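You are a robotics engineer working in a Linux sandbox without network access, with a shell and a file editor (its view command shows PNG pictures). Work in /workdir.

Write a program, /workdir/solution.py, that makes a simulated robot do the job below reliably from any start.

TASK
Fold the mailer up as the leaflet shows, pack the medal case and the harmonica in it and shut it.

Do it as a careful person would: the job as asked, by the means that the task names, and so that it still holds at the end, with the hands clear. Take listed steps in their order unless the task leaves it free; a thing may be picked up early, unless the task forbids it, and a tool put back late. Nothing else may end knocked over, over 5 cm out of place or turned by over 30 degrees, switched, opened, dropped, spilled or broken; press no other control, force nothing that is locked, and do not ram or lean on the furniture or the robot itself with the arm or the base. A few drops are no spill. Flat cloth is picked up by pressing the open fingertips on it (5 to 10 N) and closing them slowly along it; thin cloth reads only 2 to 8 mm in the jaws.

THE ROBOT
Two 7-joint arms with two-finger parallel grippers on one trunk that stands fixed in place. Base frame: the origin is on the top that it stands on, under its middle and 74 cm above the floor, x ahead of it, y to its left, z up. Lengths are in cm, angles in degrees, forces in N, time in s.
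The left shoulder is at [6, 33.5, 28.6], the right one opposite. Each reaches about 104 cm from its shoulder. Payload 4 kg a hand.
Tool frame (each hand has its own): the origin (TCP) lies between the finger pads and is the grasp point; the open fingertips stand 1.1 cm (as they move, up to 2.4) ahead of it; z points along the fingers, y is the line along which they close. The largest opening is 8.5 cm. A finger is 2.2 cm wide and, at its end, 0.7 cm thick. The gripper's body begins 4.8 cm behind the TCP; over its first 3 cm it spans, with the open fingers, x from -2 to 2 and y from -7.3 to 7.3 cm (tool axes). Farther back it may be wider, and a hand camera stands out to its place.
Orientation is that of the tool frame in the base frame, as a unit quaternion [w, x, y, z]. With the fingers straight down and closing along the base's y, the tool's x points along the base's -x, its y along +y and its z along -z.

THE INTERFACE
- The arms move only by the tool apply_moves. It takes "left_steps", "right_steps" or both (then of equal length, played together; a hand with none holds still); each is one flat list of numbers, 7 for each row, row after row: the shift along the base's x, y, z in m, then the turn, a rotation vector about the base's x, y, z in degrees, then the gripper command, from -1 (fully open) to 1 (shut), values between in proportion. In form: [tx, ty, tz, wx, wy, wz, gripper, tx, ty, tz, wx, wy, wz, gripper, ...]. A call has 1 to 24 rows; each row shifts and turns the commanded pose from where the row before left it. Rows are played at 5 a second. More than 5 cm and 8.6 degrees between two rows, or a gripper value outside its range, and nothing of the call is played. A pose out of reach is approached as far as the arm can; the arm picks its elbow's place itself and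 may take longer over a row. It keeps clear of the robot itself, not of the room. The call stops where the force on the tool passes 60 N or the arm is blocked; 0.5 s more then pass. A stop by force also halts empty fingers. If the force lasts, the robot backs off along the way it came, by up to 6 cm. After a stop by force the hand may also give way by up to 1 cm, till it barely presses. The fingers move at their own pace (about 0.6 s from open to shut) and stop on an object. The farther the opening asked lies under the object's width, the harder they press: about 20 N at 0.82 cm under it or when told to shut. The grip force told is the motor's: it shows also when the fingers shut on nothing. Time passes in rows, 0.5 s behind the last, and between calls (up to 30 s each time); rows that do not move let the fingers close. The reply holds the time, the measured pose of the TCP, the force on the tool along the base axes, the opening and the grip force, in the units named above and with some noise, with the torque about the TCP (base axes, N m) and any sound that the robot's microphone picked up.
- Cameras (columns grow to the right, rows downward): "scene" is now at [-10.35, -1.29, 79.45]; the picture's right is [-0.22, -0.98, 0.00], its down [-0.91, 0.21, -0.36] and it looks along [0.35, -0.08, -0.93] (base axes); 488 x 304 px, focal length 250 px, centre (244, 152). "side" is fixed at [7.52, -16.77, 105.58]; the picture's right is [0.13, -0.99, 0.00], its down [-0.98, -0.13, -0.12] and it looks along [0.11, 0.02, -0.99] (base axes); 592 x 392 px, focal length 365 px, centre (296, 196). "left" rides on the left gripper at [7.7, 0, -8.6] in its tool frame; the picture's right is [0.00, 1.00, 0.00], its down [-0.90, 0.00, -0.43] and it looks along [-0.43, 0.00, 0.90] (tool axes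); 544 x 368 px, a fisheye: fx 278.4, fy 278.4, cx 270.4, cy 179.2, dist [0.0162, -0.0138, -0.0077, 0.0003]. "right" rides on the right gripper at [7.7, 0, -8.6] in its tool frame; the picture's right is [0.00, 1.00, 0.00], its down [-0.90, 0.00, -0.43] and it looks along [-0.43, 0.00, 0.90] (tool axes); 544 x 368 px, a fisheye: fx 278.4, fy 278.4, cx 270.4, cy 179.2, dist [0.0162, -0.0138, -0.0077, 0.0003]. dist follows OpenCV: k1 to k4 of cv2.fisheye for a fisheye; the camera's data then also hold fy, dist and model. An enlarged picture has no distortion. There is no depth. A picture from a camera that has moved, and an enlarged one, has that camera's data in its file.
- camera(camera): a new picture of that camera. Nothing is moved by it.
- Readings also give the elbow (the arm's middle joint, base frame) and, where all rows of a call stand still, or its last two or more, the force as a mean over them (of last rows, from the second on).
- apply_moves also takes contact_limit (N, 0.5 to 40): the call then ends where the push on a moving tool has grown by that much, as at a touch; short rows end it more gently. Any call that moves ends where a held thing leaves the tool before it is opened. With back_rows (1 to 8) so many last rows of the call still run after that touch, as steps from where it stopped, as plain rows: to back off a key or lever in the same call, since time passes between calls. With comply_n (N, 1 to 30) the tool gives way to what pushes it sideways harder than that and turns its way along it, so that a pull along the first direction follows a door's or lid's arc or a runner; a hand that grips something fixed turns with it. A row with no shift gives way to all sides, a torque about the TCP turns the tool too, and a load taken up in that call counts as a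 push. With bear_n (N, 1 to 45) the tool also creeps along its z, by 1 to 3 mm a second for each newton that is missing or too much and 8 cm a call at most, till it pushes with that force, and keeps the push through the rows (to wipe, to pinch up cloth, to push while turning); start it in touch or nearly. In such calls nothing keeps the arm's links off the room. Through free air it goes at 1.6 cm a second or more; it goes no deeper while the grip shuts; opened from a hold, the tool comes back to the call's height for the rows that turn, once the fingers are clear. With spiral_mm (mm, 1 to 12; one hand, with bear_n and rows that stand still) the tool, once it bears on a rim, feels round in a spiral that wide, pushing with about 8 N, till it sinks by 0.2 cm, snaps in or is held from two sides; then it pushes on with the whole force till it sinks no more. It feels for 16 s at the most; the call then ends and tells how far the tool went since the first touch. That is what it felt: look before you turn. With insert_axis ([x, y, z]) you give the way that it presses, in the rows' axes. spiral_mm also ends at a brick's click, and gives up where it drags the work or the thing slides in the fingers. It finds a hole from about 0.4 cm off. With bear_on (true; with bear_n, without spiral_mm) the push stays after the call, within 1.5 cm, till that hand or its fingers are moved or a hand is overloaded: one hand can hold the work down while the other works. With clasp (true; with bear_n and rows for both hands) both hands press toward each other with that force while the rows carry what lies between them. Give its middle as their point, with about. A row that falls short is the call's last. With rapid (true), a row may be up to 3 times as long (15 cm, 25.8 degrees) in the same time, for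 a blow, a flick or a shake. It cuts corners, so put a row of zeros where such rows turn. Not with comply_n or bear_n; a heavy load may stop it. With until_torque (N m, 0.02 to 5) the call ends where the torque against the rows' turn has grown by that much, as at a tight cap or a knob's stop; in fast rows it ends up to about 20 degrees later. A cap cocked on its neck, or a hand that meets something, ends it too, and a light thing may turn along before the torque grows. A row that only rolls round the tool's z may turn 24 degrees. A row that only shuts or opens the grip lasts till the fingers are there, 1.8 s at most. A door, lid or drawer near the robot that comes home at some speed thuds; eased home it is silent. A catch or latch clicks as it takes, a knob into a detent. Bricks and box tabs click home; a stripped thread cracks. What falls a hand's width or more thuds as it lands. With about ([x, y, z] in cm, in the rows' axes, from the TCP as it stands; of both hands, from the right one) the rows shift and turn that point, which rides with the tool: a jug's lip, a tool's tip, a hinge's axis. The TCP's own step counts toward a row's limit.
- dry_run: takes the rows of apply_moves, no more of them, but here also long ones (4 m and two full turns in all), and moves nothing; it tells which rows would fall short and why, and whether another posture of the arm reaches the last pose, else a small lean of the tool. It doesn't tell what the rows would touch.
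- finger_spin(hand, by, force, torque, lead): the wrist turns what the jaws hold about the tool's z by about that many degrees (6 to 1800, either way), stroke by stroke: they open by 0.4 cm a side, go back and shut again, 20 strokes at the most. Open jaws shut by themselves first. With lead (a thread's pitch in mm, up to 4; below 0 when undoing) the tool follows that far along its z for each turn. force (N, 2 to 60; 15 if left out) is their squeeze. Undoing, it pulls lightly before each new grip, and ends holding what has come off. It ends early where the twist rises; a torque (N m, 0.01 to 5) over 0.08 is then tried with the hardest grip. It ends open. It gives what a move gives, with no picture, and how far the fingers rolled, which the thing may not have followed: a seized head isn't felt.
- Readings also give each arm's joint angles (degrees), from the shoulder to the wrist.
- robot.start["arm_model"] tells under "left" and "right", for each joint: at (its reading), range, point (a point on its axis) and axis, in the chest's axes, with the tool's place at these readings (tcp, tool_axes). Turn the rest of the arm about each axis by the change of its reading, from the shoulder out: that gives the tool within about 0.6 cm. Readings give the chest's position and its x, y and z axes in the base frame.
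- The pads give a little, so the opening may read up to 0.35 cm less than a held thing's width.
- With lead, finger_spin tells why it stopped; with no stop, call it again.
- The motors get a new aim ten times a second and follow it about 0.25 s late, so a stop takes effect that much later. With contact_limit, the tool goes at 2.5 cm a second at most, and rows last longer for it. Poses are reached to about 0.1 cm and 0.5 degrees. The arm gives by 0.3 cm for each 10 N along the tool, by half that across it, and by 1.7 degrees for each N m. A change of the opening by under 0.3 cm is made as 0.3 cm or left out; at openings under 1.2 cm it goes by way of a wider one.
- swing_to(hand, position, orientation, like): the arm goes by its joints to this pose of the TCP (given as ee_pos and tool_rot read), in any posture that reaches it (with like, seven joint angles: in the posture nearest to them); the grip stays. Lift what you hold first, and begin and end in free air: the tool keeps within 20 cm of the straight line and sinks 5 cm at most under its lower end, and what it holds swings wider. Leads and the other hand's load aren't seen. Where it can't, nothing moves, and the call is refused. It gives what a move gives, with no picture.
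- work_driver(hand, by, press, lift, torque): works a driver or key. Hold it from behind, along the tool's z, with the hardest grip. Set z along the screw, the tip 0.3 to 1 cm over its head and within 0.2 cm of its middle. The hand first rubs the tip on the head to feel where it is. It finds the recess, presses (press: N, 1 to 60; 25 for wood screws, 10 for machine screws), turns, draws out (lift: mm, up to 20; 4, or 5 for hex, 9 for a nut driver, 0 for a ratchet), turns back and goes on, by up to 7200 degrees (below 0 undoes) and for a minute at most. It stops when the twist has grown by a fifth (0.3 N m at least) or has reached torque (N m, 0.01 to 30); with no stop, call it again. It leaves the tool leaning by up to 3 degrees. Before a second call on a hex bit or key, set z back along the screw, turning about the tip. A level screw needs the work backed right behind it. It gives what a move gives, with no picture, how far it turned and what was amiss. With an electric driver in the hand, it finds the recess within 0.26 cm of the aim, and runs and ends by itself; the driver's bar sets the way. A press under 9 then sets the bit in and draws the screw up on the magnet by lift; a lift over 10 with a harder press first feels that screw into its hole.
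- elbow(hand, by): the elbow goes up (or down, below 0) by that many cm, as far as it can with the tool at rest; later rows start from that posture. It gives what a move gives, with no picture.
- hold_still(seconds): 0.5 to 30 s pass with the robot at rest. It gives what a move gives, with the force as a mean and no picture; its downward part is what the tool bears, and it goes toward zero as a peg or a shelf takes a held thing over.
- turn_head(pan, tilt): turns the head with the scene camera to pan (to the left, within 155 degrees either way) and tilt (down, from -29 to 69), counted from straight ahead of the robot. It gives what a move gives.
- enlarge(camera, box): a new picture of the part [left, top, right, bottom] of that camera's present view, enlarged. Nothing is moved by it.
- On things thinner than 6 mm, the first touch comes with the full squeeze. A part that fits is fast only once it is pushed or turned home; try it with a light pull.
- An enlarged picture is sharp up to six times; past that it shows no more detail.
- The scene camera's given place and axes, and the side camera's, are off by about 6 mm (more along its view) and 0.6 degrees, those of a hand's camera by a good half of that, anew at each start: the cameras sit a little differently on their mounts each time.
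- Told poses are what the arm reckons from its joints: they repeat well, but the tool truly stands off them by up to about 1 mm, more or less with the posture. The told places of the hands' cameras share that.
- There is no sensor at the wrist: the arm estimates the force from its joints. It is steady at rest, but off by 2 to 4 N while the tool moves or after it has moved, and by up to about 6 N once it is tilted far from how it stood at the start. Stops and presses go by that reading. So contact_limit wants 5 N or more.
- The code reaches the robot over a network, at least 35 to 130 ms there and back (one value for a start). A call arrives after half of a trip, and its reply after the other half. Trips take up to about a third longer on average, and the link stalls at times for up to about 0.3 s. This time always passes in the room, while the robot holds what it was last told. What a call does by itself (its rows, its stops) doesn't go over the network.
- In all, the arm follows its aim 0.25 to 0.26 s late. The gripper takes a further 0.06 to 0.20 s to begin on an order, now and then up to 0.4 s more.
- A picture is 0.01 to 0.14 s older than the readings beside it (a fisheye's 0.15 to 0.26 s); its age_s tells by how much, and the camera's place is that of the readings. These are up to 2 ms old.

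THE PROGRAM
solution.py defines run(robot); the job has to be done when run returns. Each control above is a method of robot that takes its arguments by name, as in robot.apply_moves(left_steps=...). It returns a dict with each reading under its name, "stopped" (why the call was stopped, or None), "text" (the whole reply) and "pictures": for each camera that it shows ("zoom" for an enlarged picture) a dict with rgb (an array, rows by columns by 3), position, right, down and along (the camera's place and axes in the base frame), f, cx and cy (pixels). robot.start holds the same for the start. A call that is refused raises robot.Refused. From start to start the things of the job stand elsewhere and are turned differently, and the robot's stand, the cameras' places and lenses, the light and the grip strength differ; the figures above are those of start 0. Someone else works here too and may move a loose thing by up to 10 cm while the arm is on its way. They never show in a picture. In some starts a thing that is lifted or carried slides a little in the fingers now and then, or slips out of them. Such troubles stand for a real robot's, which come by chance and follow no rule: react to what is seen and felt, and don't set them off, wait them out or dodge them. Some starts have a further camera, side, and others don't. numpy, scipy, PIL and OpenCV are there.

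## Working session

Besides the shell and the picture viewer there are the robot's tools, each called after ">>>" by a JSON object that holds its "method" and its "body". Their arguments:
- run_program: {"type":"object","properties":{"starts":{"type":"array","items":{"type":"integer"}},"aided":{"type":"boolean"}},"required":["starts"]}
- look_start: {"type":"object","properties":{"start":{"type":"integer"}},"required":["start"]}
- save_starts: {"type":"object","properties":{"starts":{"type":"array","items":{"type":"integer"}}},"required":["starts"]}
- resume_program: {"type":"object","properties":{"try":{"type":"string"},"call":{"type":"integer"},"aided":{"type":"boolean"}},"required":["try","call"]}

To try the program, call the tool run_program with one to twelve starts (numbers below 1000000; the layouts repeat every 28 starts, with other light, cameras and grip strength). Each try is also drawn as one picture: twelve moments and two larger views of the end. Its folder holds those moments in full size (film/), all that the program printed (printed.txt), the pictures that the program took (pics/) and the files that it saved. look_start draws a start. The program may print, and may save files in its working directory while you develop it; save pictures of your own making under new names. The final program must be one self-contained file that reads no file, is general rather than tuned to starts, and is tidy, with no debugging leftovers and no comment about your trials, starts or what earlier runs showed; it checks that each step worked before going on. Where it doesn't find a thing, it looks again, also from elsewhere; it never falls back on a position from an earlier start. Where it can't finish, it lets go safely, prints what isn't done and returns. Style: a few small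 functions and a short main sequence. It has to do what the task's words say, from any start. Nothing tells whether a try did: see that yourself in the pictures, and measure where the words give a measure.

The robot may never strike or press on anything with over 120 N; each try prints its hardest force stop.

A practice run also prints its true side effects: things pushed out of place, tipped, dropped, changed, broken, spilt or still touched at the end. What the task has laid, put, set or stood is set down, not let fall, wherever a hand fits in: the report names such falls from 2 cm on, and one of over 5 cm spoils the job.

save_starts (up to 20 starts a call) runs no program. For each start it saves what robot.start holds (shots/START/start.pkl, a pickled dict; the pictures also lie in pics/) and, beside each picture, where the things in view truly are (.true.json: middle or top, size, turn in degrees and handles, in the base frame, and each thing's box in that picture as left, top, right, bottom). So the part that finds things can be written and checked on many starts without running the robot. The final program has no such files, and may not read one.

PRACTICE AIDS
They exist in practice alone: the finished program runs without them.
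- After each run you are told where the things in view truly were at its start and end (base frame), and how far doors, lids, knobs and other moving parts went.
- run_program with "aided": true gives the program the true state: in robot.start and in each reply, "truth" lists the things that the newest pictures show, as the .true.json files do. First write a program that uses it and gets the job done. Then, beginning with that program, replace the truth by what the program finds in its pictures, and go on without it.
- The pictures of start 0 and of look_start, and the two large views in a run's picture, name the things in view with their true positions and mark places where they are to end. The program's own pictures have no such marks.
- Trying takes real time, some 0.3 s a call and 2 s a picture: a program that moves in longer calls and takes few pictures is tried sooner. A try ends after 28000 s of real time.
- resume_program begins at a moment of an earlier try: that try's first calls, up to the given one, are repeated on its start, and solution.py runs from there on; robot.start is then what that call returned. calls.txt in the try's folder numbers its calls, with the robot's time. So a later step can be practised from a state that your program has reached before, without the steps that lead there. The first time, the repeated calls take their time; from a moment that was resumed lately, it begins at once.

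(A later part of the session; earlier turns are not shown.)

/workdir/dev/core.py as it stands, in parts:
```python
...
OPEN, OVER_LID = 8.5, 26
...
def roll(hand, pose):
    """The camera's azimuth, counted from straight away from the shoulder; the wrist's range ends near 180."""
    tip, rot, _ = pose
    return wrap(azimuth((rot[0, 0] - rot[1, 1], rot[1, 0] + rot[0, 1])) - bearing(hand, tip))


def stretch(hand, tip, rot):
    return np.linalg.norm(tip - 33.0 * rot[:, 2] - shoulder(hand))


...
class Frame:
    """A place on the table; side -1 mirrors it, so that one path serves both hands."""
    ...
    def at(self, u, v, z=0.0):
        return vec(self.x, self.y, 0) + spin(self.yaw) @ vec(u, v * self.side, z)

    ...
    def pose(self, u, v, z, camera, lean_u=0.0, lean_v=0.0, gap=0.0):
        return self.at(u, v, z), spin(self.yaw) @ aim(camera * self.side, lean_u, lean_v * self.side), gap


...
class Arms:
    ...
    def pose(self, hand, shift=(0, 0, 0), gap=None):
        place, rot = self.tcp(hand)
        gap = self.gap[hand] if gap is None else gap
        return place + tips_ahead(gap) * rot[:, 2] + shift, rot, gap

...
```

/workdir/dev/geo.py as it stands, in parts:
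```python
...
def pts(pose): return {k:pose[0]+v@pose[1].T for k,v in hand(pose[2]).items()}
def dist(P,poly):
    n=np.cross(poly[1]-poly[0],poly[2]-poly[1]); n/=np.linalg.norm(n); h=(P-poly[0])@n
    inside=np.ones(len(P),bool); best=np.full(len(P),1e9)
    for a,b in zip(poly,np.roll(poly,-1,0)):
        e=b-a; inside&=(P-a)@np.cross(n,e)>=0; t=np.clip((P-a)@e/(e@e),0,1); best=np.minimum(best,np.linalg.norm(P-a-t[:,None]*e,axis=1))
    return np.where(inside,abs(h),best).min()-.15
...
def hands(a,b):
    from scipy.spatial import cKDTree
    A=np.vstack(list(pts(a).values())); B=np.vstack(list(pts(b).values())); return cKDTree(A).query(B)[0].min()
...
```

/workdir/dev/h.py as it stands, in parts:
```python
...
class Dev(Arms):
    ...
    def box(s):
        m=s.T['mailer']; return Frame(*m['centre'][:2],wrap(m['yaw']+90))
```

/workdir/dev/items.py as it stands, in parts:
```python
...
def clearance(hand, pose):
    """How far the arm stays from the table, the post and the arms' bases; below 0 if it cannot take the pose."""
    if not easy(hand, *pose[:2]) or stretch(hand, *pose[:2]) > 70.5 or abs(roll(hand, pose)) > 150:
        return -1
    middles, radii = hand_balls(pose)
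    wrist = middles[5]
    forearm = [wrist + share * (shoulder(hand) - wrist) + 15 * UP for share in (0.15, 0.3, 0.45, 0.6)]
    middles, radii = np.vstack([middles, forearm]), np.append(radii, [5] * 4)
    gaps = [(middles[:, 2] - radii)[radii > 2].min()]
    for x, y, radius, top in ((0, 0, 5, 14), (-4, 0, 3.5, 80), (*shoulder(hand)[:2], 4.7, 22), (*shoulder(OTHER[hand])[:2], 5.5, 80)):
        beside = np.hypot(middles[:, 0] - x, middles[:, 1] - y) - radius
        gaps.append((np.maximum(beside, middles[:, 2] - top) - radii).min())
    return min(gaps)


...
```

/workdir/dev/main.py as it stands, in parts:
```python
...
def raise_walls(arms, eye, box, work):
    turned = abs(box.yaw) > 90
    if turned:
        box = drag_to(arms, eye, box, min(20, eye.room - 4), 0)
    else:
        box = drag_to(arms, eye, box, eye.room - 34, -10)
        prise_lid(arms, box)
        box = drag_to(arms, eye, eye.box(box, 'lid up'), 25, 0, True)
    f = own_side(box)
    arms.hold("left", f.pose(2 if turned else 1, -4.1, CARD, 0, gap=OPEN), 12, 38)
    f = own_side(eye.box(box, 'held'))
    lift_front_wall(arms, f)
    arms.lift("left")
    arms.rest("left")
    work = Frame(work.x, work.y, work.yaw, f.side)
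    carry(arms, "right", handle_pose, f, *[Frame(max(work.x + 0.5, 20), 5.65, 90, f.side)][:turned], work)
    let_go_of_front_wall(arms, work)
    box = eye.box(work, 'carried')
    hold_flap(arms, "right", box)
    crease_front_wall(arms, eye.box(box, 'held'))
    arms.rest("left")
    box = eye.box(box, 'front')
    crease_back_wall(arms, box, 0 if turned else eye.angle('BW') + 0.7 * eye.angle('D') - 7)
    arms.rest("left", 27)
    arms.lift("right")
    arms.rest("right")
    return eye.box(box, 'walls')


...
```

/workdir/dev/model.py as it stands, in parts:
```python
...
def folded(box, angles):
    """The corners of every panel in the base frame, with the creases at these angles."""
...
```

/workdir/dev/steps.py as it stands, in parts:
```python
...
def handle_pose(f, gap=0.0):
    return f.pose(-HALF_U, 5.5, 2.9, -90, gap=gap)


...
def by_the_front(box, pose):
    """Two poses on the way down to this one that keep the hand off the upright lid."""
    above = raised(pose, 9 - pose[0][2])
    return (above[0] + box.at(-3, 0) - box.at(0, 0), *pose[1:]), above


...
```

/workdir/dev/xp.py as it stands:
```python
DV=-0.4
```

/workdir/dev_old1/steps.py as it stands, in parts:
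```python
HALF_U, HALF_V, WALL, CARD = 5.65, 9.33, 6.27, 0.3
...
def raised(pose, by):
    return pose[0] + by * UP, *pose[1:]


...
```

```bash
cd /workdir && python - <<'E'
s=open('dev/steps.py').read()
s=s.replace("box.at(-3, 0) - box.at(0, 0)","box.at(-4.5, 0) - box.at(0, 0)")
open('dev/steps.py','w').write(s)
s=open('dev/items.py').read()
s=s.replace("stretch(hand, *pose[:2]) > 70.5 or","stretch(hand, *raised(pose, OVER_LID)[:2]) > 69 or")
open('dev/items.py','w').write(s)
E
dev/mk items steps lid eye0 main; cat dev/geo.py | head -60; cat shots/19/pics/000_scene.true.json | head -c 1500
```

```text
"""offline clearance checks"""
import numpy as np
exec(open('/workdir/dev/core.py').read()); exec(open('/workdir/dev/model.py').read())
def _box(x0,x1,y0,y1,z0,z1,d=.45):
    g=np.stack(np.meshgrid(*[np.linspace(a,b,max(2,int(abs(b-a)/d)+1)) for a,b in((x0,x1),(y0,y1),(z0,z1))],indexing='ij'),-1)
    m=np.ones(g.shape[:3],bool); m[1:-1,1:-1,1:-1]=False; return g[m]
def _cyl(r,z0,z1):
    a,z=np.meshgrid(np.linspace(0,6.283,40),np.arange(z0,z1,.6)); return np.stack([r*np.cos(a),r*np.sin(a),z],-1).reshape(-1,3)
_c={}
def hand(gap):
    gap=round(gap,1)
    if gap in _c: return _c[gap]
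    t=tips_ahead(gap); h=gap/2; P={}
    fin=[_box(-1.1,1.1,h,h+.7,t-3.7,t,.35),_box(-1.1,1.1,h+.7,h+1.25,t-3.7,t-.9,.35)]
    link=[]
    for z in np.arange(t-3.7,-10,-.4):
        yo=np.interp(-z,[3.7-t,4.6-t,6.3,7.5,10],[h+1.6,h+3,6.3+1.1*gap/8.5,6.3+1.1*gap/8.5,3.75]); yi=np.interp(-z,[3.7-t,4.8],[h,min(h,1)]) if z>-4.8 else 0
        link.append(_box(-2,2,yi,yo,z,z+.01))
    m=lambda L:np.vstack(L+[p*[1,-1,1] for p in L])
    P=dict(finger=m(fin),link=m(link),base=np.vstack([_cyl(3.75,-15,-8),_cyl(4.6,-31,-15)]),block=_box(-5.6,-3,-2.2,2.2,-12,-8),cam=np.vstack([_box(3,9.7,-2.2,2.2,-12,-8.3),_box(3,7.3,-4.6,4.6,-17.8,-15)]))
    _c[gap]={k:v-[0,0,t] for k,v in P.items()}; return _c[gap]
def pts(pose): return {k:pose[0]+v@pose[1].T for k,v in hand(pose[2]).items()}
def dist(P,poly):
    n=np.cross(poly[1]-poly[0],poly[2]-poly[1]); n/=np.linalg.norm(n); h=(P-poly[0])@n
    inside=np.ones(len(P),bool); best=np.full(len(P),1e9)
    for a,b in zip(poly,np.roll(poly,-1,0)):
        e=b-a; inside&=(P-a)@np.cross(n,e)>=0; t=np.clip((P-a)@e/(e@e),0,1); best=np.minimum(best,np.linalg.norm(P-a-t[:,None]*e,axis=1))
    return np.where(inside,abs(h),best).min()-.15
def near(pose,C,lim=.7,skip=()):
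    out=[]
    for k,P in pts(pose).items():
        if P[:,2].min()<lim-.5 and k!='finger': out.append(f'{k}/table {P[:,2].min():.1f}')
        d=np.hypot(P[:,0],P[:,1]).min()-5.5
        if d<lim+.5: out.append(f'{k}/POST {d:.1f}')
        for n,poly in C.items():
            if (k,n) in skip or n in skip: continue
            d=dist(P,poly)
            if d<lim: out.append(f'{k}/{n} {d:.1f}')
    return out
def hands(a,b):
    from scipy.spatial import cKDTree
    A=np.vstack(list(pts(a).values())); B=np.vstack(list(pts(b).values())); return cKDTree(A).query(B)[0].min()
def j6(h,pose):
    """rough range of joint 6 over elbow swivel, and j4"""
    w=pose[0]-33.3*pose[1][:,2]; s=shoulder(h); d=np.linalg.norm(w-s); a,b=42.08,31.43
    if d>a+b: return 'far'
    e=(w-s)/d; x=(a*a-b*b+d*d)/(2*d); r=np.sqrt(max(a*a-x*x,0)); up=UP-e*e[2]; up/=np.linalg.norm(up)
    f=(w-(s+x*e+r*up))/b; return round(d),round(np.degrees(np.arccos(f@pose[1][:,2])))
{"time_s": 0.0, "things": [{"name": "mailer", "centre": [20.2, -0.4, 0.2], "size": [18.6, 11.3, 0.3], "yaw": 63.0, "tilt": 0, "foot_top_z": [0.0, 0.3], "box": [226, 132, 277, 175]}, {"name": "medal case", "centre": [16.4, -39.7, 1.0], "size": [8.8, 5.2, 1.9], "yaw": -122.0, "tilt": 0, "foot_top_z": [0.0, 1.9], "box": [336, 155, 356, 170]}, {"name": "mailer inside", "top": [19.9, -0.2, 0.3], "size": [14.2, 8.6], "yaw": 63.0}, {"name": "harmonica", "centre": [28.0, 41.8, 1.0], "size": [10.2, 2.7, 1.9], "yaw": 156.0, "tilt": 0, "foot_top_z": [0.0, 1.9], "box": [145, 120, 164, 141]}, {"name": "mailer right front ear", "centre": [33.2, 5.8, 0.2], "handles": [[33.7, 7.8, 0.2]], "moves": "turns", "axis": [0.89, -0.46, 0.0], "pivot": [32.2, 3.5, 0.2], "now": -0.0, "shut_open": [90.0, 0.0], "box": [231, 119, 247, 132]}, {"name": "mailer right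 inner wall", "centre": [29.1, 16.8, 0.2], "handles": [[30.2, 18.9, 0.2]], "moves": "turns", "axis": [0.89, -0.46, 0.0], "pivot": [27.7, 14.1, 0.2], "now": 0.0, "shut_open": [90.0, 0.0], "box": [200, 120, 225, 145]}, {"name": "mailer right wall top", "centre": [27.5, 13.8, 0.2], "moves": "turns", "axis": [0.89, -0.46, 0.0], "pivot": [27.4, 13.5, 0.2], "now": 0.0, "shut_open": [90.0, 0.0], "box": [212, 125, 226, 145]}, {"name": "mailer right outer wall", "centre": [25.9, 10.7, 0.2], "moves": "turns", "axis": [0.89, -0.46, 0.0], "pivot": [24.5, 7.9, 0.2], "now": -0.0, "shut_open": [90.0, 0.0], "box": [213, 125, 239, 153]}, {"name": "mailer front wal
```

>>> {"method": "run_program", "body": {"starts": [19], "aided": true}}

```text
start 19: the program ran to its end; ended at 91 s after 60 calls; force stops 0; side effects: kb box is still touched; kb box front is still touched; picture: runs/080_start19/film.png
truly, at the start (base frame, cm): mailer middle [20.2, -0.4, 0.2], turned 63.0 degrees; medal case middle [16.4, -39.7, 1.0], turned -122.0 degrees; mailer inside top [19.9, -0.2, 0.3], turned 63.0 degrees; harmonica middle [28.0, 41.8, 1.0], turned 156.0 degrees; mailer right front ear middle [33.2, 5.8, 0.2], turned to -0.0 degrees (shut 90.0, open 0.0); mailer right inner wall middle [29.1, 16.8, 0.2], turned to 0.0 degrees (shut 90.0, open 0.0); mailer right wall top middle [27.5, 13.8, 0.2], turned to 0.0 degrees (shut 90.0, open 0.0); mailer right outer wall middle [25.9, 10.7, 0.2], turned to -0.0 degrees (shut 90.0, open 0.0); mailer front wall middle [28.0, -4.4, 0.2], turned to 0.0 degrees (shut 90.0, open 0.0); mailer right back ear middle [17.8, 13.8, 0.2], turned to 0.0 degrees (shut 90.0, open 0.0); fan vane middle [-1.5, -78.7, 3.0], turned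 -90.0 degrees; fan vane middle [-1.5, -66.3, 3.0], turned 90.0 degrees; mailer back wall middle [12.4, 3.6, 0.2], turned to -0.0 degrees (shut 90.0, open 0.0); mailer right lid wing middle [9.5, 16.9, 0.2], turned to 0.0 degrees (shut 90.0, open 0.0)
truly, at the end (base frame, cm): mailer middle [19.9, -0.3, 0.2], turned 61.0 degrees; medal case middle [24.2, -40.4, 1.0], turned 121.0 degrees; mailer inside top [19.6, -0.1, 0.3], turned 61.0 degrees; harmonica middle [28.0, 41.8, 1.0], turned 156.0 degrees; mailer front wall middle [25.3, -3.3, 3.2], turned to 80.6 degrees (shut 90.0, open 0.0); mailer left front ear middle [19.8, -13.4, 3.1], turned to 0.0 degrees (shut 90.0, open 0.0); mailer back wall middle [12.2, 3.9, 0.2], turned to 0.0 degrees (shut 90.0, open 0.0); mailer right outer wall middle [26.0, 10.6, 0.2], turned to 0.0 degrees (shut 90.0, open 0.0); mailer right back ear middle [17.9, 13.9, 0.2], turned to 0.0 degrees (shut 90.0, open 0.0); mailer left outer wall middle [13.9, -11.3, 0.2], turned to 0.0 degrees (shut 90.0, open 0.0); mailer right front ear middle [30.9, 6.8, 3.1], turned to 0.0 degrees (shut 90.0, open 0.0); mailer right wall top middle [27.6, 13.7, 0.2], turned to -0.0 degrees (shut 90.0, open 0.0); mailer left wall top middle [12.3, -14.3, 0.2], turned to -0.0 degrees (shut 90.0, open 0.0); mailer right inner wall middle [29.3, 16.7, 0.2], turned to -0.0 degrees (shut 90.0, open 0.0); mailer lid middle [4.6, 8.1, 0.2], turned to -0.0 degrees (shut 90.0, open 0.0); mailer left inner wall middle [10.6, -17.4, 0.2], turned to -0.0 degrees (shut 90.0, open 0.0)
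truly, parts that move: mailer right front ear turns from 90 (shut) to 0 (open) degrees: -0 at the start, -0 to -0 on the way, 0 at the end; mailer right inner wall turns from 90 (shut) to 0 (open) degrees: 0 at the start, 0 to 0 on the way, -0 at the end; mailer right wall top turns from 90 (shut) to 0 (open) degrees: 0 at the start, 0 to 0 on the way, -0 at the end; mailer right outer wall turns from 90 (shut) to 0 (open) degrees: -0 at the start, -0 to -0 on the way, 0 at the end; mailer front wall turns from 90 (shut) to 0 (open) degrees: 0 at the start, 0 to 80.6 on the way, 80.6 at the end; mailer right back ear turns from 90 (shut) to 0 (open) degrees: 0 at the start, 0 to 0 on the way, 0 at the end; mailer back wall turns from 90 (shut) to 0 (open) degrees: -0 at the start, -0 to -0 on the way, 0 at the end; mailer right lid wing turns from 90 (shut) to 0 (open) degrees: 0 at the start, 0 to 0 on the way, 0 at the end
```

```bash
cd /workdir && dev/lg | cut -c1-220; dev/chk
```

```text
#9 t19 box box=(20.2,-0.4,153.0,0) meda=(16.4,-39.7,1.0,-122.0,0) harm=(28.0,41.8,1.0,156.0,0) rF[1,1,4]g0.0
#37 t60 parked meda=(24.2,-40.4,1.0,121.0,0)
#44 t60 box 
#50 t71 held  lF[0,3,38]g8.6
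#56 t84 fw39 FW=32 box=(19.9,-0.3,151.0,0) rF[11,-10,5]g4.2
#58 t86 fw17 FW=10
#59 t=90 r[22.5, -7.7, 3.1] F[4, -1, 2] g2.0 j45,29,-15,132,20,22,-14 sw9 e21,-19,66 right hand OOR: row 17 (row 17: the arm would meet the other arm; short by 0.4 cm and 0.0 degrees)
#60 t90 ABORT FW=81 rF[4,-1,2]g2.0
54 r raise_walls>lift_front_wall>reach>glide {'finger/front': 0.1}
```

```bash
cd /workdir && python - <<'E'
exec(open('dev/geo.py').read()); exec(open('dev/steps.py').read())
f=Frame(20,0,153,1)
for u,v in((2,-4.1),(2.5,-5),(2.8,-5.5),(3,-4.1),(2,-6)):
    print(u,v,round(hands(f.pose(u,v,CARD,0,gap=OPEN),handle_pose(f)),2))
E
```

```text
2 -4.1 0.19
2.5 -5 0.2
2.8 -5.5 0.67
3 -4.1 0.24
2 -6 0.24
```

```bash
cd /workdir && python - <<'E'
exec(open('dev/geo.py').read()); exec(open('dev/steps.py').read())
res=[]
for u in(2,3,4,5,6.5):
  for v in(-4,-5,-6,-7):
    for cam in(0,-30,-60,-90):
        f=Frame(20,0,180,1); p=f.pose(u,v,CARD,cam,gap=OPEN)
        d=hands(p,handle_pose(f))
        C=folded(f,{'front':90}); w=min(dist(np.vstack(list(pts(p).values())),C[n]) for n in('front','left front ear','right front ear'))
        post=[]
        for x in(17,20):
            m=9
            for yaw in(145,165,180,195,210):
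                q=Frame(x,0,yaw,1).pose(u,v,CARD,cam,gap=OPEN); P=np.vstack(list(pts(q).values())); P=P[P[:,2]<15]
                m=min(m,np.hypot(P[:,0],P[:,1]).min()-5)
            post.append(round(m,1))
        r=[round(roll('left',Frame(20,0,y,1).pose(u,v,CARD,cam))) for y in(145,210)]
        st=min(stretch('left',*Frame(17,0,y,1).pose(u,v,CARD,cam)[:2]) for y in(145,180,210))
        if d>1.4 and w>1 and post[1]>1: print(u,v,cam,'hands',round(d,1),'wall',round(w,1),'post',post,'roll',r,'st',round(st,1))
E
```

```text
3 -7 -60 hands 1.8 wall 1.2 post [np.float64(0.5), np.float64(3.5)] roll [144, -135] st 28.1
3 -7 -90 hands 2.0 wall 1.2 post [np.float64(-0.7), np.float64(2.0)] roll [114, -165] st 28.1
4 -5 -60 hands 1.4 wall 2.2 post [np.float64(0.2), np.float64(2.0)] roll [148, -134] st 29.5
4 -6 -60 hands 2.0 wall 2.2 post [np.float64(0.0), np.float64(2.3)] roll [147, -134] st 28.8
4 -6 -90 hands 2.0 wall 2.2 post [np.float64(-1.6), np.float64(1.2)] roll [117, -164] st 28.8
4 -7 -60 hands 2.6 wall 2.2 post [np.float64(-0.2), np.float64(2.7)] roll [145, -133] st 27.8
5 -4 -90 hands 1.8 wall 3.2 post [np.float64(-1.6), np.float64(1.3)] roll [121, -163] st 29.2
5 -6 -60 hands 2.8 wall 3.2 post [np.float64(-1.0), np.float64(1.5)] roll [148, -132] st 28.1
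5 -7 -60 hands 3.4 wall 3.2 post [np.float64(-0.9), np.float64(1.9)] roll [146, -132] st 27.6
```

```bash
cd /workdir && python - <<'E'
exec(open('dev/geo.py').read()); exec(open('dev/steps.py').read())
res=[]
for hv in (5.5,6.5):
 for u in(2,3,4):
  for v in(-4,-5,-6,-7):
    for cam in(0,15,30):
        f=Frame(20,0,180,1); p=f.pose(u,v,CARD,cam,gap=OPEN)
        d=hands(p,f.pose(-HALF_U,hv,2.9,-90))
        if d<1.2: continue
        C=folded(f,{'front':90}); w=min(dist(np.vstack(list(pts(p).values())),C[n]) for n in('front','left front ear','right front ear'))
        post=[]
        for x in(17,20):
            m=9
            for yaw in(145,165,180,195,210):
                q=Frame(x,0,yaw,1).pose(u,v,CARD,cam,gap=OPEN); P=np.vstack(list(pts(q).values())); P=P[P[:,2]<15]
                m=min(m,np.hypot(P[:,0],P[:,1]).min()-5)
            post.append(round(float(m),1))
        r=[round(roll('left',Frame(20,0,y,1).pose(u,v,CARD,cam))) for y in(145,210)]
        st=min(stretch('left',*Frame(17,0,y,1).pose(u,v,CARD,cam)[:2]) for y in(145,180,210))
        print(hv,u,v,cam,'hands',round(d,1),'wall',round(w,1),'post',post,'roll',r,'st',round(st,1))
E
python - <<'E'
import json
for s in range(28):
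    t={x['name']:x for x in json.load(open(f'/workdir/shots/{s}/pics/000_scene.true.json'))['things']}
    m=t['mailer']; print(s,m['centre'][:2],round((m['yaw']+90)%360),end=' | ')
E
```

```text
5.5 2 -7 15 hands 1.5 wall 3.3 post [-1.6, 1.4] roll [-142, -62] st 28.4
5.5 2 -7 30 hands 1.4 wall 2.1 post [-0.1, 2.9] roll [-127, -47] st 28.4
5.5 3 -6 15 hands 1.2 wall 3.9 post [-1.6, 1.2] roll [-139, -61] st 29.0
5.5 3 -6 30 hands 1.3 wall 3.1 post [-0.9, 2.1] roll [-124, -46] st 29.0
5.5 3 -7 15 hands 2.0 wall 3.9 post [-2.4, 0.5] roll [-141, -60] st 28.1
5.5 3 -7 30 hands 2.0 wall 3.1 post [-1.1, 1.9] roll [-126, -45] st 28.1
5.5 4 -5 0 hands 1.4 wall 4.9 post [-3.3, -0.4] roll [-152, -74] st 29.5
5.5 4 -5 15 hands 1.4 wall 4.6 post [-2.5, 0.4] roll [-137, -59] st 29.5
5.5 4 -5 30 hands 1.4 wall 4.1 post [-1.3, 1.6] roll [-122, -44] st 29.5
5.5 4 -6 0 hands 1.9 wall 4.9 post [-3.9, -1.0] roll [-153, -74] st 28.8
5.5 4 -6 15 hands 1.9 wall 4.6 post [-2.3, 0.4] roll [-138, -59] st 28.8
5.5 4 -6 30 hands 2.0 wall 4.1 post [-1.8, 1.2] roll [-123, -44] st 28.8
5.5 4 -7 0 hands 2.0 wall 4.9 post [-4.0, -1.3] roll [-155, -73] st 27.8
5.5 4 -7 15 hands 2.6 wall 4.6 post [-3.0, -0.2] roll [-140, -58] st 27.8
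5.5 4 -7 30 hands 2.7 wall 4.1 post [-2.1, 0.9] roll [-125, -43] st 27.8
6.5 2 -6 15 hands 1.5 wall 3.3 post [-1.0, 1.9] roll [-140, -63] st 29.3
6.5 2 -6 30 hands 1.4 wall 2.1 post [0.1, 3.1] roll [-125, -48] st 29.3
6.5 2 -7 0 hands 1.6 wall 3.5 post [-2.0, 0.7] roll [-157, -77] st 28.4
6.5 2 -7 15 hands 2.0 wall 3.3 post [-1.6, 1.4] roll [-142, -62] st 28.4
6.5 2 -7 30 hands 2.1 wall 2.1 post [-0.1, 2.9] roll [-127, -47] st 28.4
6.5 3 -5 15 hands 1.2 wall 3.9 post [-1.5, 1.4] roll [-137, -61] st 30.0
6.5 3 -5 30 hands 1.3 wall 3.1 post [-0.4, 2.5] roll [-122, -46] st 30.0
6.5 3 -6 15 hands 2.0 wall 3.9 post [-1.6, 1.2] roll [-139, -61] st 29.0
6.5 3 -6 30 hands 2.0 wall 3.1 post [-0.9, 2.1] roll [-124, -46] st 29.0
6.5 3 -7 0 hands 1.8 wall 4.1 post [-3.0, -0.3] roll [-156, -75] st 28.1
6.5 3 -7 15 hands 2.8 wall 3.9 post [-2.4, 0.5] roll [-141, -60] st 28.1
6.5 3 -7 30 hands 2.8 wall 3.1 post [-1.1, 1.9] roll [-126, -45] st 28.1
6.5 4 -4 0 hands 1.4 wall 4.9 post [-2.5, 0.2] roll [-150, -75] st 30.0
6.5 4 -4 15 hands 1.4 wall 4.6 post [-2.4, 0.6] roll [-135, -60] st 30.0
6.5 4 -4 30 hands 1.4 wall 4.1 post [-1.3, 1.6] roll [-120, -45] st 30.0
6.5 4 -5 0 hands 1.9 wall 4.9 post [-3.3, -0.4] roll [-152, -74] st 29.5
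6.5 4 -5 15 hands 1.9 wall 4.6 post [-2.5, 0.4] roll [-137, -59] st 29.5
6.5 4 -5 30 hands 2.0 wall 4.1 post [-1.3, 1.6] roll [-122, -44] st 29.5
6.5 4 -6 0 hands 2.0 wall 4.9 post [-3.9, -1.0] roll [-153, -74] st 28.8
6.5 4 -6 15 hands 2.6 wall 4.6 post [-2.3, 0.4] roll [-138, -59] st 28.8
6.5 4 -6 30 hands 2.7 wall 4.1 post [-1.8, 1.2] roll [-123, -44] st 28.8
6.5 4 -7 0 hands 2.5 wall 4.9 post [-4.0, -1.3] roll [-155, -73] st 27.8
6.5 4 -7 15 hands 3.4 wall 4.6 post [-3.0, -0.2] roll [-140, -58] st 27.8
6.5 4 -7 30 hands 3.4 wall 4.1 post [-2.1, 0.9] roll [-125, -43] st 27.8
0 [17.3, 1.6] 194 | 1 [19.0, 13.7] 171 | 2 [10.0, -15.2] 9 | 3 [11.8, -15.7] 3 | 4 [20.7, 21.8] 165 | 5 [20.1, 17.4] 207 | 6 [22.7, 19.9] 145 | 7 [16.1, 9.1] 210 | 8 [15.8, -5.2] 146 | 9 [13.6, -1.1] 351 | 10 [16.3, 2.0] 193 | 11 [13.1, -11.4] 7 | 12 [18.6, -1.0] 155 | 13 [3.0, -16.8] 9 | 14 [2.1, -15.8] 5 | 15 [15.7, -3.5] 193 | 16 [21.9, 20.8] 155 | 17 [22.7, 4.8] 205 | 18 [22.6, 25.7] 199 | 19 [20.2, -0.4] 153 | 20 [20.8, 5.3] 209 | 21 [18.4, 16.4] 204 | 22 [6.1, 17.5] 182 | 23 [17.3, 16.9] 158 | 24 [20.0, 18.9] 157 | 25 [15.8, 3.4] 200 | 26 [16.8, -6.1] 153 | 27 [20.1, 16.1] 193 | 
```

```bash
cd /workdir && python - <<'E'
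s=open('dev/main.py').read()
s=s.replace('f.pose(2 if turned else 1, -4.1, CARD, 0, gap=OPEN)','f.pose(2.5 if turned else 1, -6.5, CARD, 30, gap=OPEN)')
open('dev/main.py','w').write(s)
E
dev/mk items steps lid eye0 main
```

```text
(no output)
```

>>> {"method": "run_program", "body": {"starts": [19], "aided": true}}

```text
start 19: the program crashed; ended at 693 s after 382 calls; force stops 0; side effects: kb box right side is still touched; kb box right inner is still touched; picture: runs/081_start19/film.png
truly, at the start (base frame, cm): mailer middle [20.2, -0.4, 0.2], turned 63.0 degrees; medal case middle [16.4, -39.7, 1.0], turned -122.0 degrees; mailer inside top [19.9, -0.2, 0.3], turned 63.0 degrees; harmonica middle [28.0, 41.8, 1.0], turned 156.0 degrees; mailer right front ear middle [33.2, 5.8, 0.2], turned to -0.0 degrees (shut 90.0, open 0.0); mailer right inner wall middle [29.1, 16.8, 0.2], turned to 0.0 degrees (shut 90.0, open 0.0); mailer right wall top middle [27.5, 13.8, 0.2], turned to 0.0 degrees (shut 90.0, open 0.0); mailer right outer wall middle [25.9, 10.7, 0.2], turned to -0.0 degrees (shut 90.0, open 0.0); mailer front wall middle [28.0, -4.4, 0.2], turned to 0.0 degrees (shut 90.0, open 0.0); mailer right back ear middle [17.8, 13.8, 0.2], turned to 0.0 degrees (shut 90.0, open 0.0); fan vane middle [-1.5, -78.7, 3.0], turned -90.0 degrees; fan vane middle [-1.5, -66.3, 3.0], turned 90.0 degrees; mailer back wall middle [12.4, 3.6, 0.2], turned to -0.0 degrees (shut 90.0, open 0.0); mailer right lid wing middle [9.5, 16.9, 0.2], turned to 0.0 degrees (shut 90.0, open 0.0)
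truly, at the end (base frame, cm): mailer middle [21.5, 0.0, 0.2], turned -90.0 degrees; medal case middle [21.6, 0.0, 1.3], turned 0.0 degrees; mailer inside top [21.9, 0.0, 0.3], turned -90.0 degrees; harmonica middle [19.5, 0.0, 3.2], turned -90.0 degrees; mailer right front ear middle [18.4, -9.0, 3.1], turned to 89.6 degrees (shut 90.0, open 0.0); mailer right outer wall middle [21.5, -9.3, 3.3], turned to 90.0 degrees (shut 90.0, open 0.0); mailer right wall top middle [21.5, -8.9, 6.5], turned to 89.8 degrees (shut 90.0, open 0.0); mailer right back ear middle [24.7, -9.0, 3.2], turned to 89.6 degrees (shut 90.0, open 0.0); mailer front wall middle [15.9, 0.0, 3.3], turned to 90.6 degrees (shut 90.0, open 0.0); mailer right lid wing middle [26.6, -10.5, 11.9], turned to 0.0 degrees (shut 90.0, open 0.0); mailer back wall middle [27.2, 0.1, 3.3], turned to 89.4 degrees (shut 90.0, open 0.0); mailer lid middle [26.6, 0.1, 11.9], turned to 7.0 degrees (shut 90.0, open 0.0); mailer left inner wall middle [21.5, 8.7, 3.4], turned to 96.5 degrees (shut 90.0, open 0.0); mailer left front ear middle [18.3, 9.0, 3.1], turned to 90.0 degrees (shut 90.0, open 0.0); mailer left wall top middle [21.5, 9.1, 6.5], turned to 82.8 degrees (shut 90.0, open 0.0); mailer left outer wall middle [21.5, 9.4, 3.3], turned to 89.6 degrees (shut 90.0, open 0.0)
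truly, parts that move: mailer right front ear turns from 90 (shut) to 0 (open) degrees: -0 at the start, -20.4 to 155.9 on the way, 89.6 at the end; mailer right inner wall turns from 90 (shut) to 0 (open) degrees: 0 at the start, 0 to 107.2 on the way, 90.7 at the end; mailer right wall top turns from 90 (shut) to 0 (open) degrees: 0 at the start, -2.1 to 97.8 on the way, 89.8 at the end; mailer right outer wall turns from 90 (shut) to 0 (open) degrees: -0 at the start, -0.1 to 90.5 on the way, 90 at the end; mailer front wall turns from 90 (shut) to 0 (open) degrees: 0 at the start, 0 to 145.4 on the way, 90.6 at the end; mailer right back ear turns from 90 (shut) to 0 (open) degrees: 0 at the start, -23.7 to 157.7 on the way, 89.6 at the end; mailer back wall turns from 90 (shut) to 0 (open) degrees: -0 at the start, -0 to 146.3 on the way, 89.4 at the end; mailer right lid wing turns from 90 (shut) to 0 (open) degrees: 0 at the start, 0 to 0 on the way, 0 at the end
Traceback (most recent call last):
  File "solution.py", line 819, in run
    close_box(arms, eye, eye.box(box, 'packed'), Frame(x, 0, 0))
    ~~~~~~~~~^^^^^^^^^^^^^^^^^^^^^^^^^^^^^^^^^^^^^^^^^^^^^^^^^^^
  File "solution.py", line 792, in close_box
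    hem_wing(arms, "left", box, lid)
    ~~~~~~~~^^^^^^^^^^^^^^^^^^^^^^^^
  File "solution.py", line 647, in hem_wing
    arms.swing(hand, raised(wing_pose(f, lid, 24, -2), 4), LEVEL_POSTURE)
    ~~~~~~~~~~^^^^^^^^^^^^^^^^^^^^^^^^^^^^^^^^^^^^^^^^^^^^^^^^^^^^^^^^^^^
  File "solution.py", line 211, in swing
    self.call("swing_to", hand=hand, position=place.tolist(), orientation=[w, x, y, z], like=posture)
    ~~~~~~~~~^^^^^^^^^^^^^^^^^^^^^^^^^^^^^^^^^^^^^^^^^^^^^^^^^^^^^^^^^^^^^^^^^^^^^^^^^^^^^^^^^^^^^^^^
  File "solution.py", line 238, in call
    s.n+=1; r=super().call(name,**k); s.take(r)
              ~~~~~~~~~~~~^^^^^^^^^^
  File "solution.py", line 123, in call
    reply = getattr(self.robot, name)(**args)
Refused: it found no way there; nothing moved
```

```bash
cd /workdir && dev/lg | cut -c1-220; dev/chk
```

```text
#9 t19 box box=(20.2,-0.4,153.0,0) meda=(16.4,-39.7,1.0,-122.0,0) harm=(28.0,41.8,1.0,156.0,0) rF[1,0,4]g0.0
#37 t59 parked meda=(24.1,-40.2,1.0,120.0,0)
#44 t59 box 
#50 t70 held  lF[2,3,37]g8.6
#56 t83 fw39 FW=31 box=(19.9,-0.4,151.0,0) rF[10,-11,3]g4.2
#58 t85 fw17 FW=10 box=(19.9,-0.3,151.0,0)
#60 t90 pinched FW=89 box=(20.0,-0.4,152.0,0) rF[-1,5,2]g0.3
#73 t121 carried FW=45 LBE=1 box=(22.6,3.6,16.0,0)
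#79 t131 held  rF[-3,0,38]g7.4
#86 t156 fw over FW=145 LFE=-20 RFE=-20 RIW=1 RWT=-1 box=(22.9,3.8,15.0,0) lF[-2,0,10]g4.1
#88 t160 fw FW=86 LFE=-8 RFE=-8
#93 t167 front 
#101 t197 bw over BW=146 LBE=-24 D=9 RBE=-24 TF=1 box=(22.8,3.7,16.0,0) lF[-6,1,15]g0.0
#104 t203 bw BW=88 LBE=-10 D=11 RBE=-10
#115 t219 walls 
#122 t232 before ear BW=87 LWT=1 lF[3,2,36]g8.6
#128 t245 ear155 BW=76 RBE=158 rF[-1,-4,1]g0.0
#133 t262 ear BW=88 D=9 RBE=93
#138 t271 before ear 
#144 t284 ear155 FW=78 RFE=156 RWT=0
#149 t300 ear FW=87 RFE=92
#154 t308 ears 
#161 t323 p1 RIW=42 RWT=4 box=(22.7,3.8,16.0,0) rF[4,-16,15]g4.3
#164 t330 p3 RIW=56 ROW=1 RWT=13
#166 t331 p4 FW=86 RIW=25 RWT=1
#171 t340 prised 
#177 t354 up RIW=62 ROW=90 RWT=12
#179 t357 part RFE=93 RIW=46 RWT=66 rF[1,-1,7]g2.6
#181 t362 part RBE=89 RFE=89 RIW=57 ROW=88 RWT=88 rF[1,2,6]g1.8
#183 t363 (7.4, 3.5, 9.6, 3.5) RIW=61 ROW=89 RWT=98 rF[2,3,4]g2.1
#185 t365 (6.9, 0.9, 9.7, 0.9) RIW=64 RWT=97 rF[2,5,6]g2.8
#187 t366 (8.1, 0.9, 9.6, 0.9) RIW=98 RWT=74 rF[-2,7,8]g1.7
#189 t367 (8.62, 0.9, 9.38, 0.9) RBE=90 RFE=90 RIW=107 ROW=90 RWT=73 rF[0,5,8]g0.9
#191 t368 (8.62, 0.9, 9.38, 0.9) RIW=106 RWT=74 rF[0,5,8]g0.9
#192 t=368 r[24.8, -4.9, 1.1] F[1, 4, 11] g0.9 j63,32,1,134,35,10,100 sw0 e16,-14,64 heard: click, click
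#193 t368 (8.62, 0.5, 9.38, 0.5) FW=87 RIW=100 RWT=81 rF[1,4,11]g0.9
#195 t370 (7.3, 0.8, 10.7, 0.8) FW=88 RIW=99
#197 t370 (7.3, 0.8, 10.7, 0.8) 
#199 t374 (7.3, 8, 10.7, 8) 
#201 t378 seated RIW=97 RWT=83
CLICK
#206 t386 side 
#213 t398 box 
#222 t415 before ear box=(21.4,-3.0,-15.0,0) rF[0,-1,33]g0.9
#228 t429 ear155 LBE=164 RIW=94 RWT=87 box=(21.4,-2.9,-15.0,0)
#233 t446 ear LBE=95 LDW=-1 D=7 RIW=90 RWT=90
#238 t455 before ear BW=91 RIW=89 RWT=92
#244 t467 ear155 LFE=165 RIW=88 lF[3,0,0]g0.0
#249 t484 ear FW=91 LFE=96 box=(21.4,-2.8,-15.0,0)
#254 t492 ears 
#261 t507 p1 LIW=38 LWT=8 box=(21.3,-3.2,-15.0,0) lF[2,12,13]g4.2
#264 t513 p3 LIW=48 LOW=6 LWT=13 lF[2,4,0]g4.0
#266 t515 p4 LIW=21 LOW=1 LWT=1 RIW=89
#271 t524 prised box=(21.4,-3.1,-15.0,0)
#277 t537 up LIW=64 LDW=-2 LOW=90 LWT=10 box=(21.3,-3.1,-15.0,0) lF[-1,2,3]g2.8
#279 t539 part LIW=49 LWT=66 box=(21.4,-3.1,-15.0,0) lF[2,0,7]g2.5
#281 t544 part LBE=92 LFE=93 LIW=62 LOW=88 LWT=83 lF[0,0,7]g1.8
#283 t546 (7.4, 3.5, 9.6, 3.5) LBE=90 LFE=90 LIW=67 LOW=89 LWT=94 box=(21.4,-3.0,-15.0,0) lF[2,-2,3]g2.1
#285 t547 (6.9, 0.9, 9.7, 0.9) BW=90 LIW=66 LWT=96 lF[3,-3,4]g2.9
#287 t549 (8.1, 0.9, 9.6, 0.9) LIW=97 LWT=75 lF[-3,-5,9]g1.8
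#289 t549 (8.62, 0.9, 9.38, 0.9) LIW=104 LOW=90 LWT=77 lF[0,-4,2]g0.9
#291 t550 (8.62, 0.9, 9.38, 0.9) LIW=103 LWT=78 lF[0,-3,3]g0.9
#292 t=551 l[23.3, 5.7, 1.0] F[-1, -3, 9] g0.9 j62,31,-3,136,49,11,83 sw3 e17,14,65 heard: click, click
#293 t551 (8.62, 0.5, 9.38, 0.5) LIW=100 LWT=80 lF[-1,-3,9]g0.9
#295 t552 (7.3, 0.8, 10.7, 0.8) LIW=99
#297 t553 (7.3, 0.8, 10.7, 0.8) 
#299 t557 (7.3, 8, 10.7, 8) 
#301 t561 seated LIW=96 LWT=83
CLICK
#306 t570 side LDW=-1 RWT=91 box=(21.4,-2.9,-15.0,0)
#316 t586 box D=8 RIW=90 RWT=90 box=(21.6,-0.1,0.0,0) rF[0,0,3]g3.0
#338 t617 set down meda=(21.8,-0.1,1.3,0.0,0)
#344 t630 box 
#366 t663 set down D=7 box=(21.7,-0.1,0.0,0) harm=(19.7,-0.1,3.2,-90.0,0)
#372 t674 packed BW=89 harm=(19.8,-0.1,3.2,-90.0,0)
#381 t693 held RIW=91 box=(21.5,0.0,0.0,0) meda=(21.6,0.0,1.3,0.0,0) harm=(19.5,0.0,3.2,-90.0,0) rF[1,-4,29]g0.9
48 l raise_walls>hold>reach>glide {'finger/back': 0.8, 'finger/right back ear': 0.5}
54 r raise_walls>lift_front_wall>reach>glide {'finger/front': 0.1}
69 r _walls>let_go_of_front_wall>rest>reach>glide {'link/POST': -0.4}
70 r _walls>let_go_of_front_wall>rest>reach>glide {'link/POST': -0.1}
83 l raise_walls>crease_front_wall>reach>glide {'link/POST': -0.1, 'finger/front': -0.1}
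120 l _run_code>hold_floor>enter {'block/tuck': -0.1, 'base/tuck': -0.1, 'block/lid': -0.1, 'block/left wing': -0.1, 'base/lid': 0.4, 'base/left wing': 0.6}
167 r build_side>rest>reach>glide {'finger/right inner': 0.7}
175 r build_side>roll_side>reach>glide {'finger/right inner': 1.0}
202 r build_side>rest>reach>glide {'block/tuck': 0.3}
207 l _run_code>leave {'base/tuck': 0.5, 'block/lid': 0.3, 'block/left wing': 0.3, 'block/tuck': -0.1}
208 l _run_code>leave {'base/tuck': 0.7, 'block/lid': 0.3, 'block/tuck': -0.1, 'block/left wing': 0.4}
218 r _run_code>hold_wall>enter {'block/tuck': -0.1, 'block/lid': 0.3, 'block/right wing': 0.5, 'base/tuck': 0.5}
267 l build_side>rest>reach>glide {'finger/left inner': 1.0}
275 l build_side>roll_side>reach>glide {'finger/left inner': 0.9}
302 l build_side>rest>reach>glide {'block/tuck': 0.1}
311 r let_go_of_wall>leave {'finger/right front ear': -0.1, 'finger/right back ear': -0.1, 'finger/right outer': -0.1, 'finger/right top': -0.1, 'finger/right inner': -0.1, 'link/right outer': 0.8, 'link/right top': 0.8, 'link/right inner': 0.8, 'link/right wing': 1.0, 'base/lid': 0.3, 'base/tuck': -0.1, 'base/right wing': 0.8, 'block/lid': -0.1, 'block/tuck': -0.1, 'block/right wing': 0.5, 'link/tuck': 1.2}
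332 r put_in>enter>reach>glide {'cam/POST': -0.5, 'base/POST': 0.5}
334 r _run_code>put_in>enter {'cam/POST': 1.7, 'block/tuck': -0.1}
339 r put_in>leave {'block/lid': 0.3, 'block/tuck': -0.1, 'base/POST': 0.6, 'cam/POST': -0.5}
340 r put_in>leave>rest>reach>glide {'base/POST': 0.5, 'cam/POST': -0.5}
341 r put_in>leave>rest>reach>glide {'cam/POST': 0.4}
362 l _run_code>put_in>enter {'link/lid': -0.1, 'link/tuck': -0.1}
367 l put_in>leave {'finger/front': 0.3, 'link/lid': -0.1, 'base/tuck': 0.7, 'cam/tuck': 0.7, 'link/tuck': -0.1}
377 r close_box>hold_wall>enter {'block/tuck': -0.1, 'block/lid': 0.4, 'block/right wing': 0.5, 'base/tuck': 0.6, 'link/front': 1.2}
```

```bash
cd /workdir && cat dev/kin.py; grep -n "swing" dev/*.py | grep -v "^dev/core\|^dev/h.py" | cut -c1-200; tail -5 runs/081_start19/calls.txt | cut -c1-300
```

```text
"""offline kinematics: fk, ik at a given elbow swivel, path tracking"""
import pickle
from scipy.optimize import least_squares
AM=pickle.load(open('/workdir/shots/19/start.pkl','rb'))['arm_model']
def fk(h,q):
    m=AM[h]; R=np.eye(3); t=np.zeros(3); P=[]
    for a,p,q0,x in zip(m['axis'],m['point'],m['at'],q):
        a=vec(*a)/np.linalg.norm(a); p=vec(*p); P.append(R@p+t+[0,0,28.6])
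        r=Rotation.from_rotvec(a*(x-q0),degrees=True).as_matrix(); t=t+R@(p-r@p); R=R@r
    return R@vec(*m['tcp'])+t+[0,0,28.6],R@np.array(m['tool_axes']).T,P
def swivel(h,P):
    e=P[5]-shoulder(h); e/=np.linalg.norm(e); up=UP-e*e[2]; up/=np.linalg.norm(up); d=P[3]-shoulder(h)
    return SIDE[h]*np.degrees(np.arctan2(d@np.cross(up,e),d@up))
def ik(h,pose,q0,sw=None):
    tcp=pose[0]-tips_ahead(pose[2])*pose[1][:,2]
    def res(q):
        p,R,P=fk(h,q); return np.r_[p-tcp,Rotation.from_matrix(R@pose[1].T).as_rotvec()*30,(q-q0)*.002,0 if sw is None else (swivel(h,P)-sw)*.1]
    r=least_squares(res,np.array(q0,float)); return r.x,round(swivel(h,fk(h,r.x)[2]))
def track(h,poses,q,sw=None,n=6):
    out=[]; p=fk(h,q); last=(p[0]+tips_ahead(0)*p[1][:,2],p[1],0)
    for b in poses:
        for k in range(1,n+1): q,s=ik(h,between(last,b,k/n),q,sw)
        last=b; out.append((q,s))
    return out
def show(h,poses,q,sw=None):
    for q,s in track(h,poses,q,sw): print(np.round(q).astype(int).tolist(),'sw',s,'elbow',np.round(fk(h,q)[2][3]).tolist())
    return q
HOME=np.array([-11,16,0,138,0,26,102.])
dev/e10.py:17:        s.call('swing_to',hand=h,position=p.tolist(),orientation=[q[3],q[0],q[1],q[2]],like=[-30,10,0,110,0,60,90]); log(s.now[h+'_joint angles'],s.now[h+'_elbow'])
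dev/e11.py:5:        s.call('swing_to',hand=h,position=p.tolist(),orientation=[q[3],q[0],q[1],q[2]],like=[-30,-5,0,116,0,70,90])
dev/e6.py:10:        r=s.call('swing_to',hand='left',position=[float(a) for a in P],orientation=q_of(R)); s.say('swing'); s.cmd['left']=(s.pos('left'),s.R('left'))
dev/lid.py:30:    arms.swing(hand, raised(wing_pose(f, lid, 24, -2), 4), LEVEL_POSTURE)
dev/lid.py:42:    arms.swing(hand, aside(hand), ASIDE_POSTURE)
dev/main.py:5:        arms.swing(hand, raised(aside(hand), 6), ASIDE_POSTURE)
dev/t.py:1:def swing(s,h,pose,like):
dev/t.py:3:    return s.call('swing_to',hand=h,position=(tip-tips_ahead(s.gap[h])*rot[:,2]).tolist(),orientation=[w,x,y,z],like=like)
dev/t.py:11:        swing(s,h,f.pose(14,65,28,-20),[-75,12,0,110,0,55,95])
377 686.1 s apply_moves
378 687.9 s apply_moves
379 690.8 s apply_moves
380 692.6 s apply_moves
381 692.6 s enlarge
```

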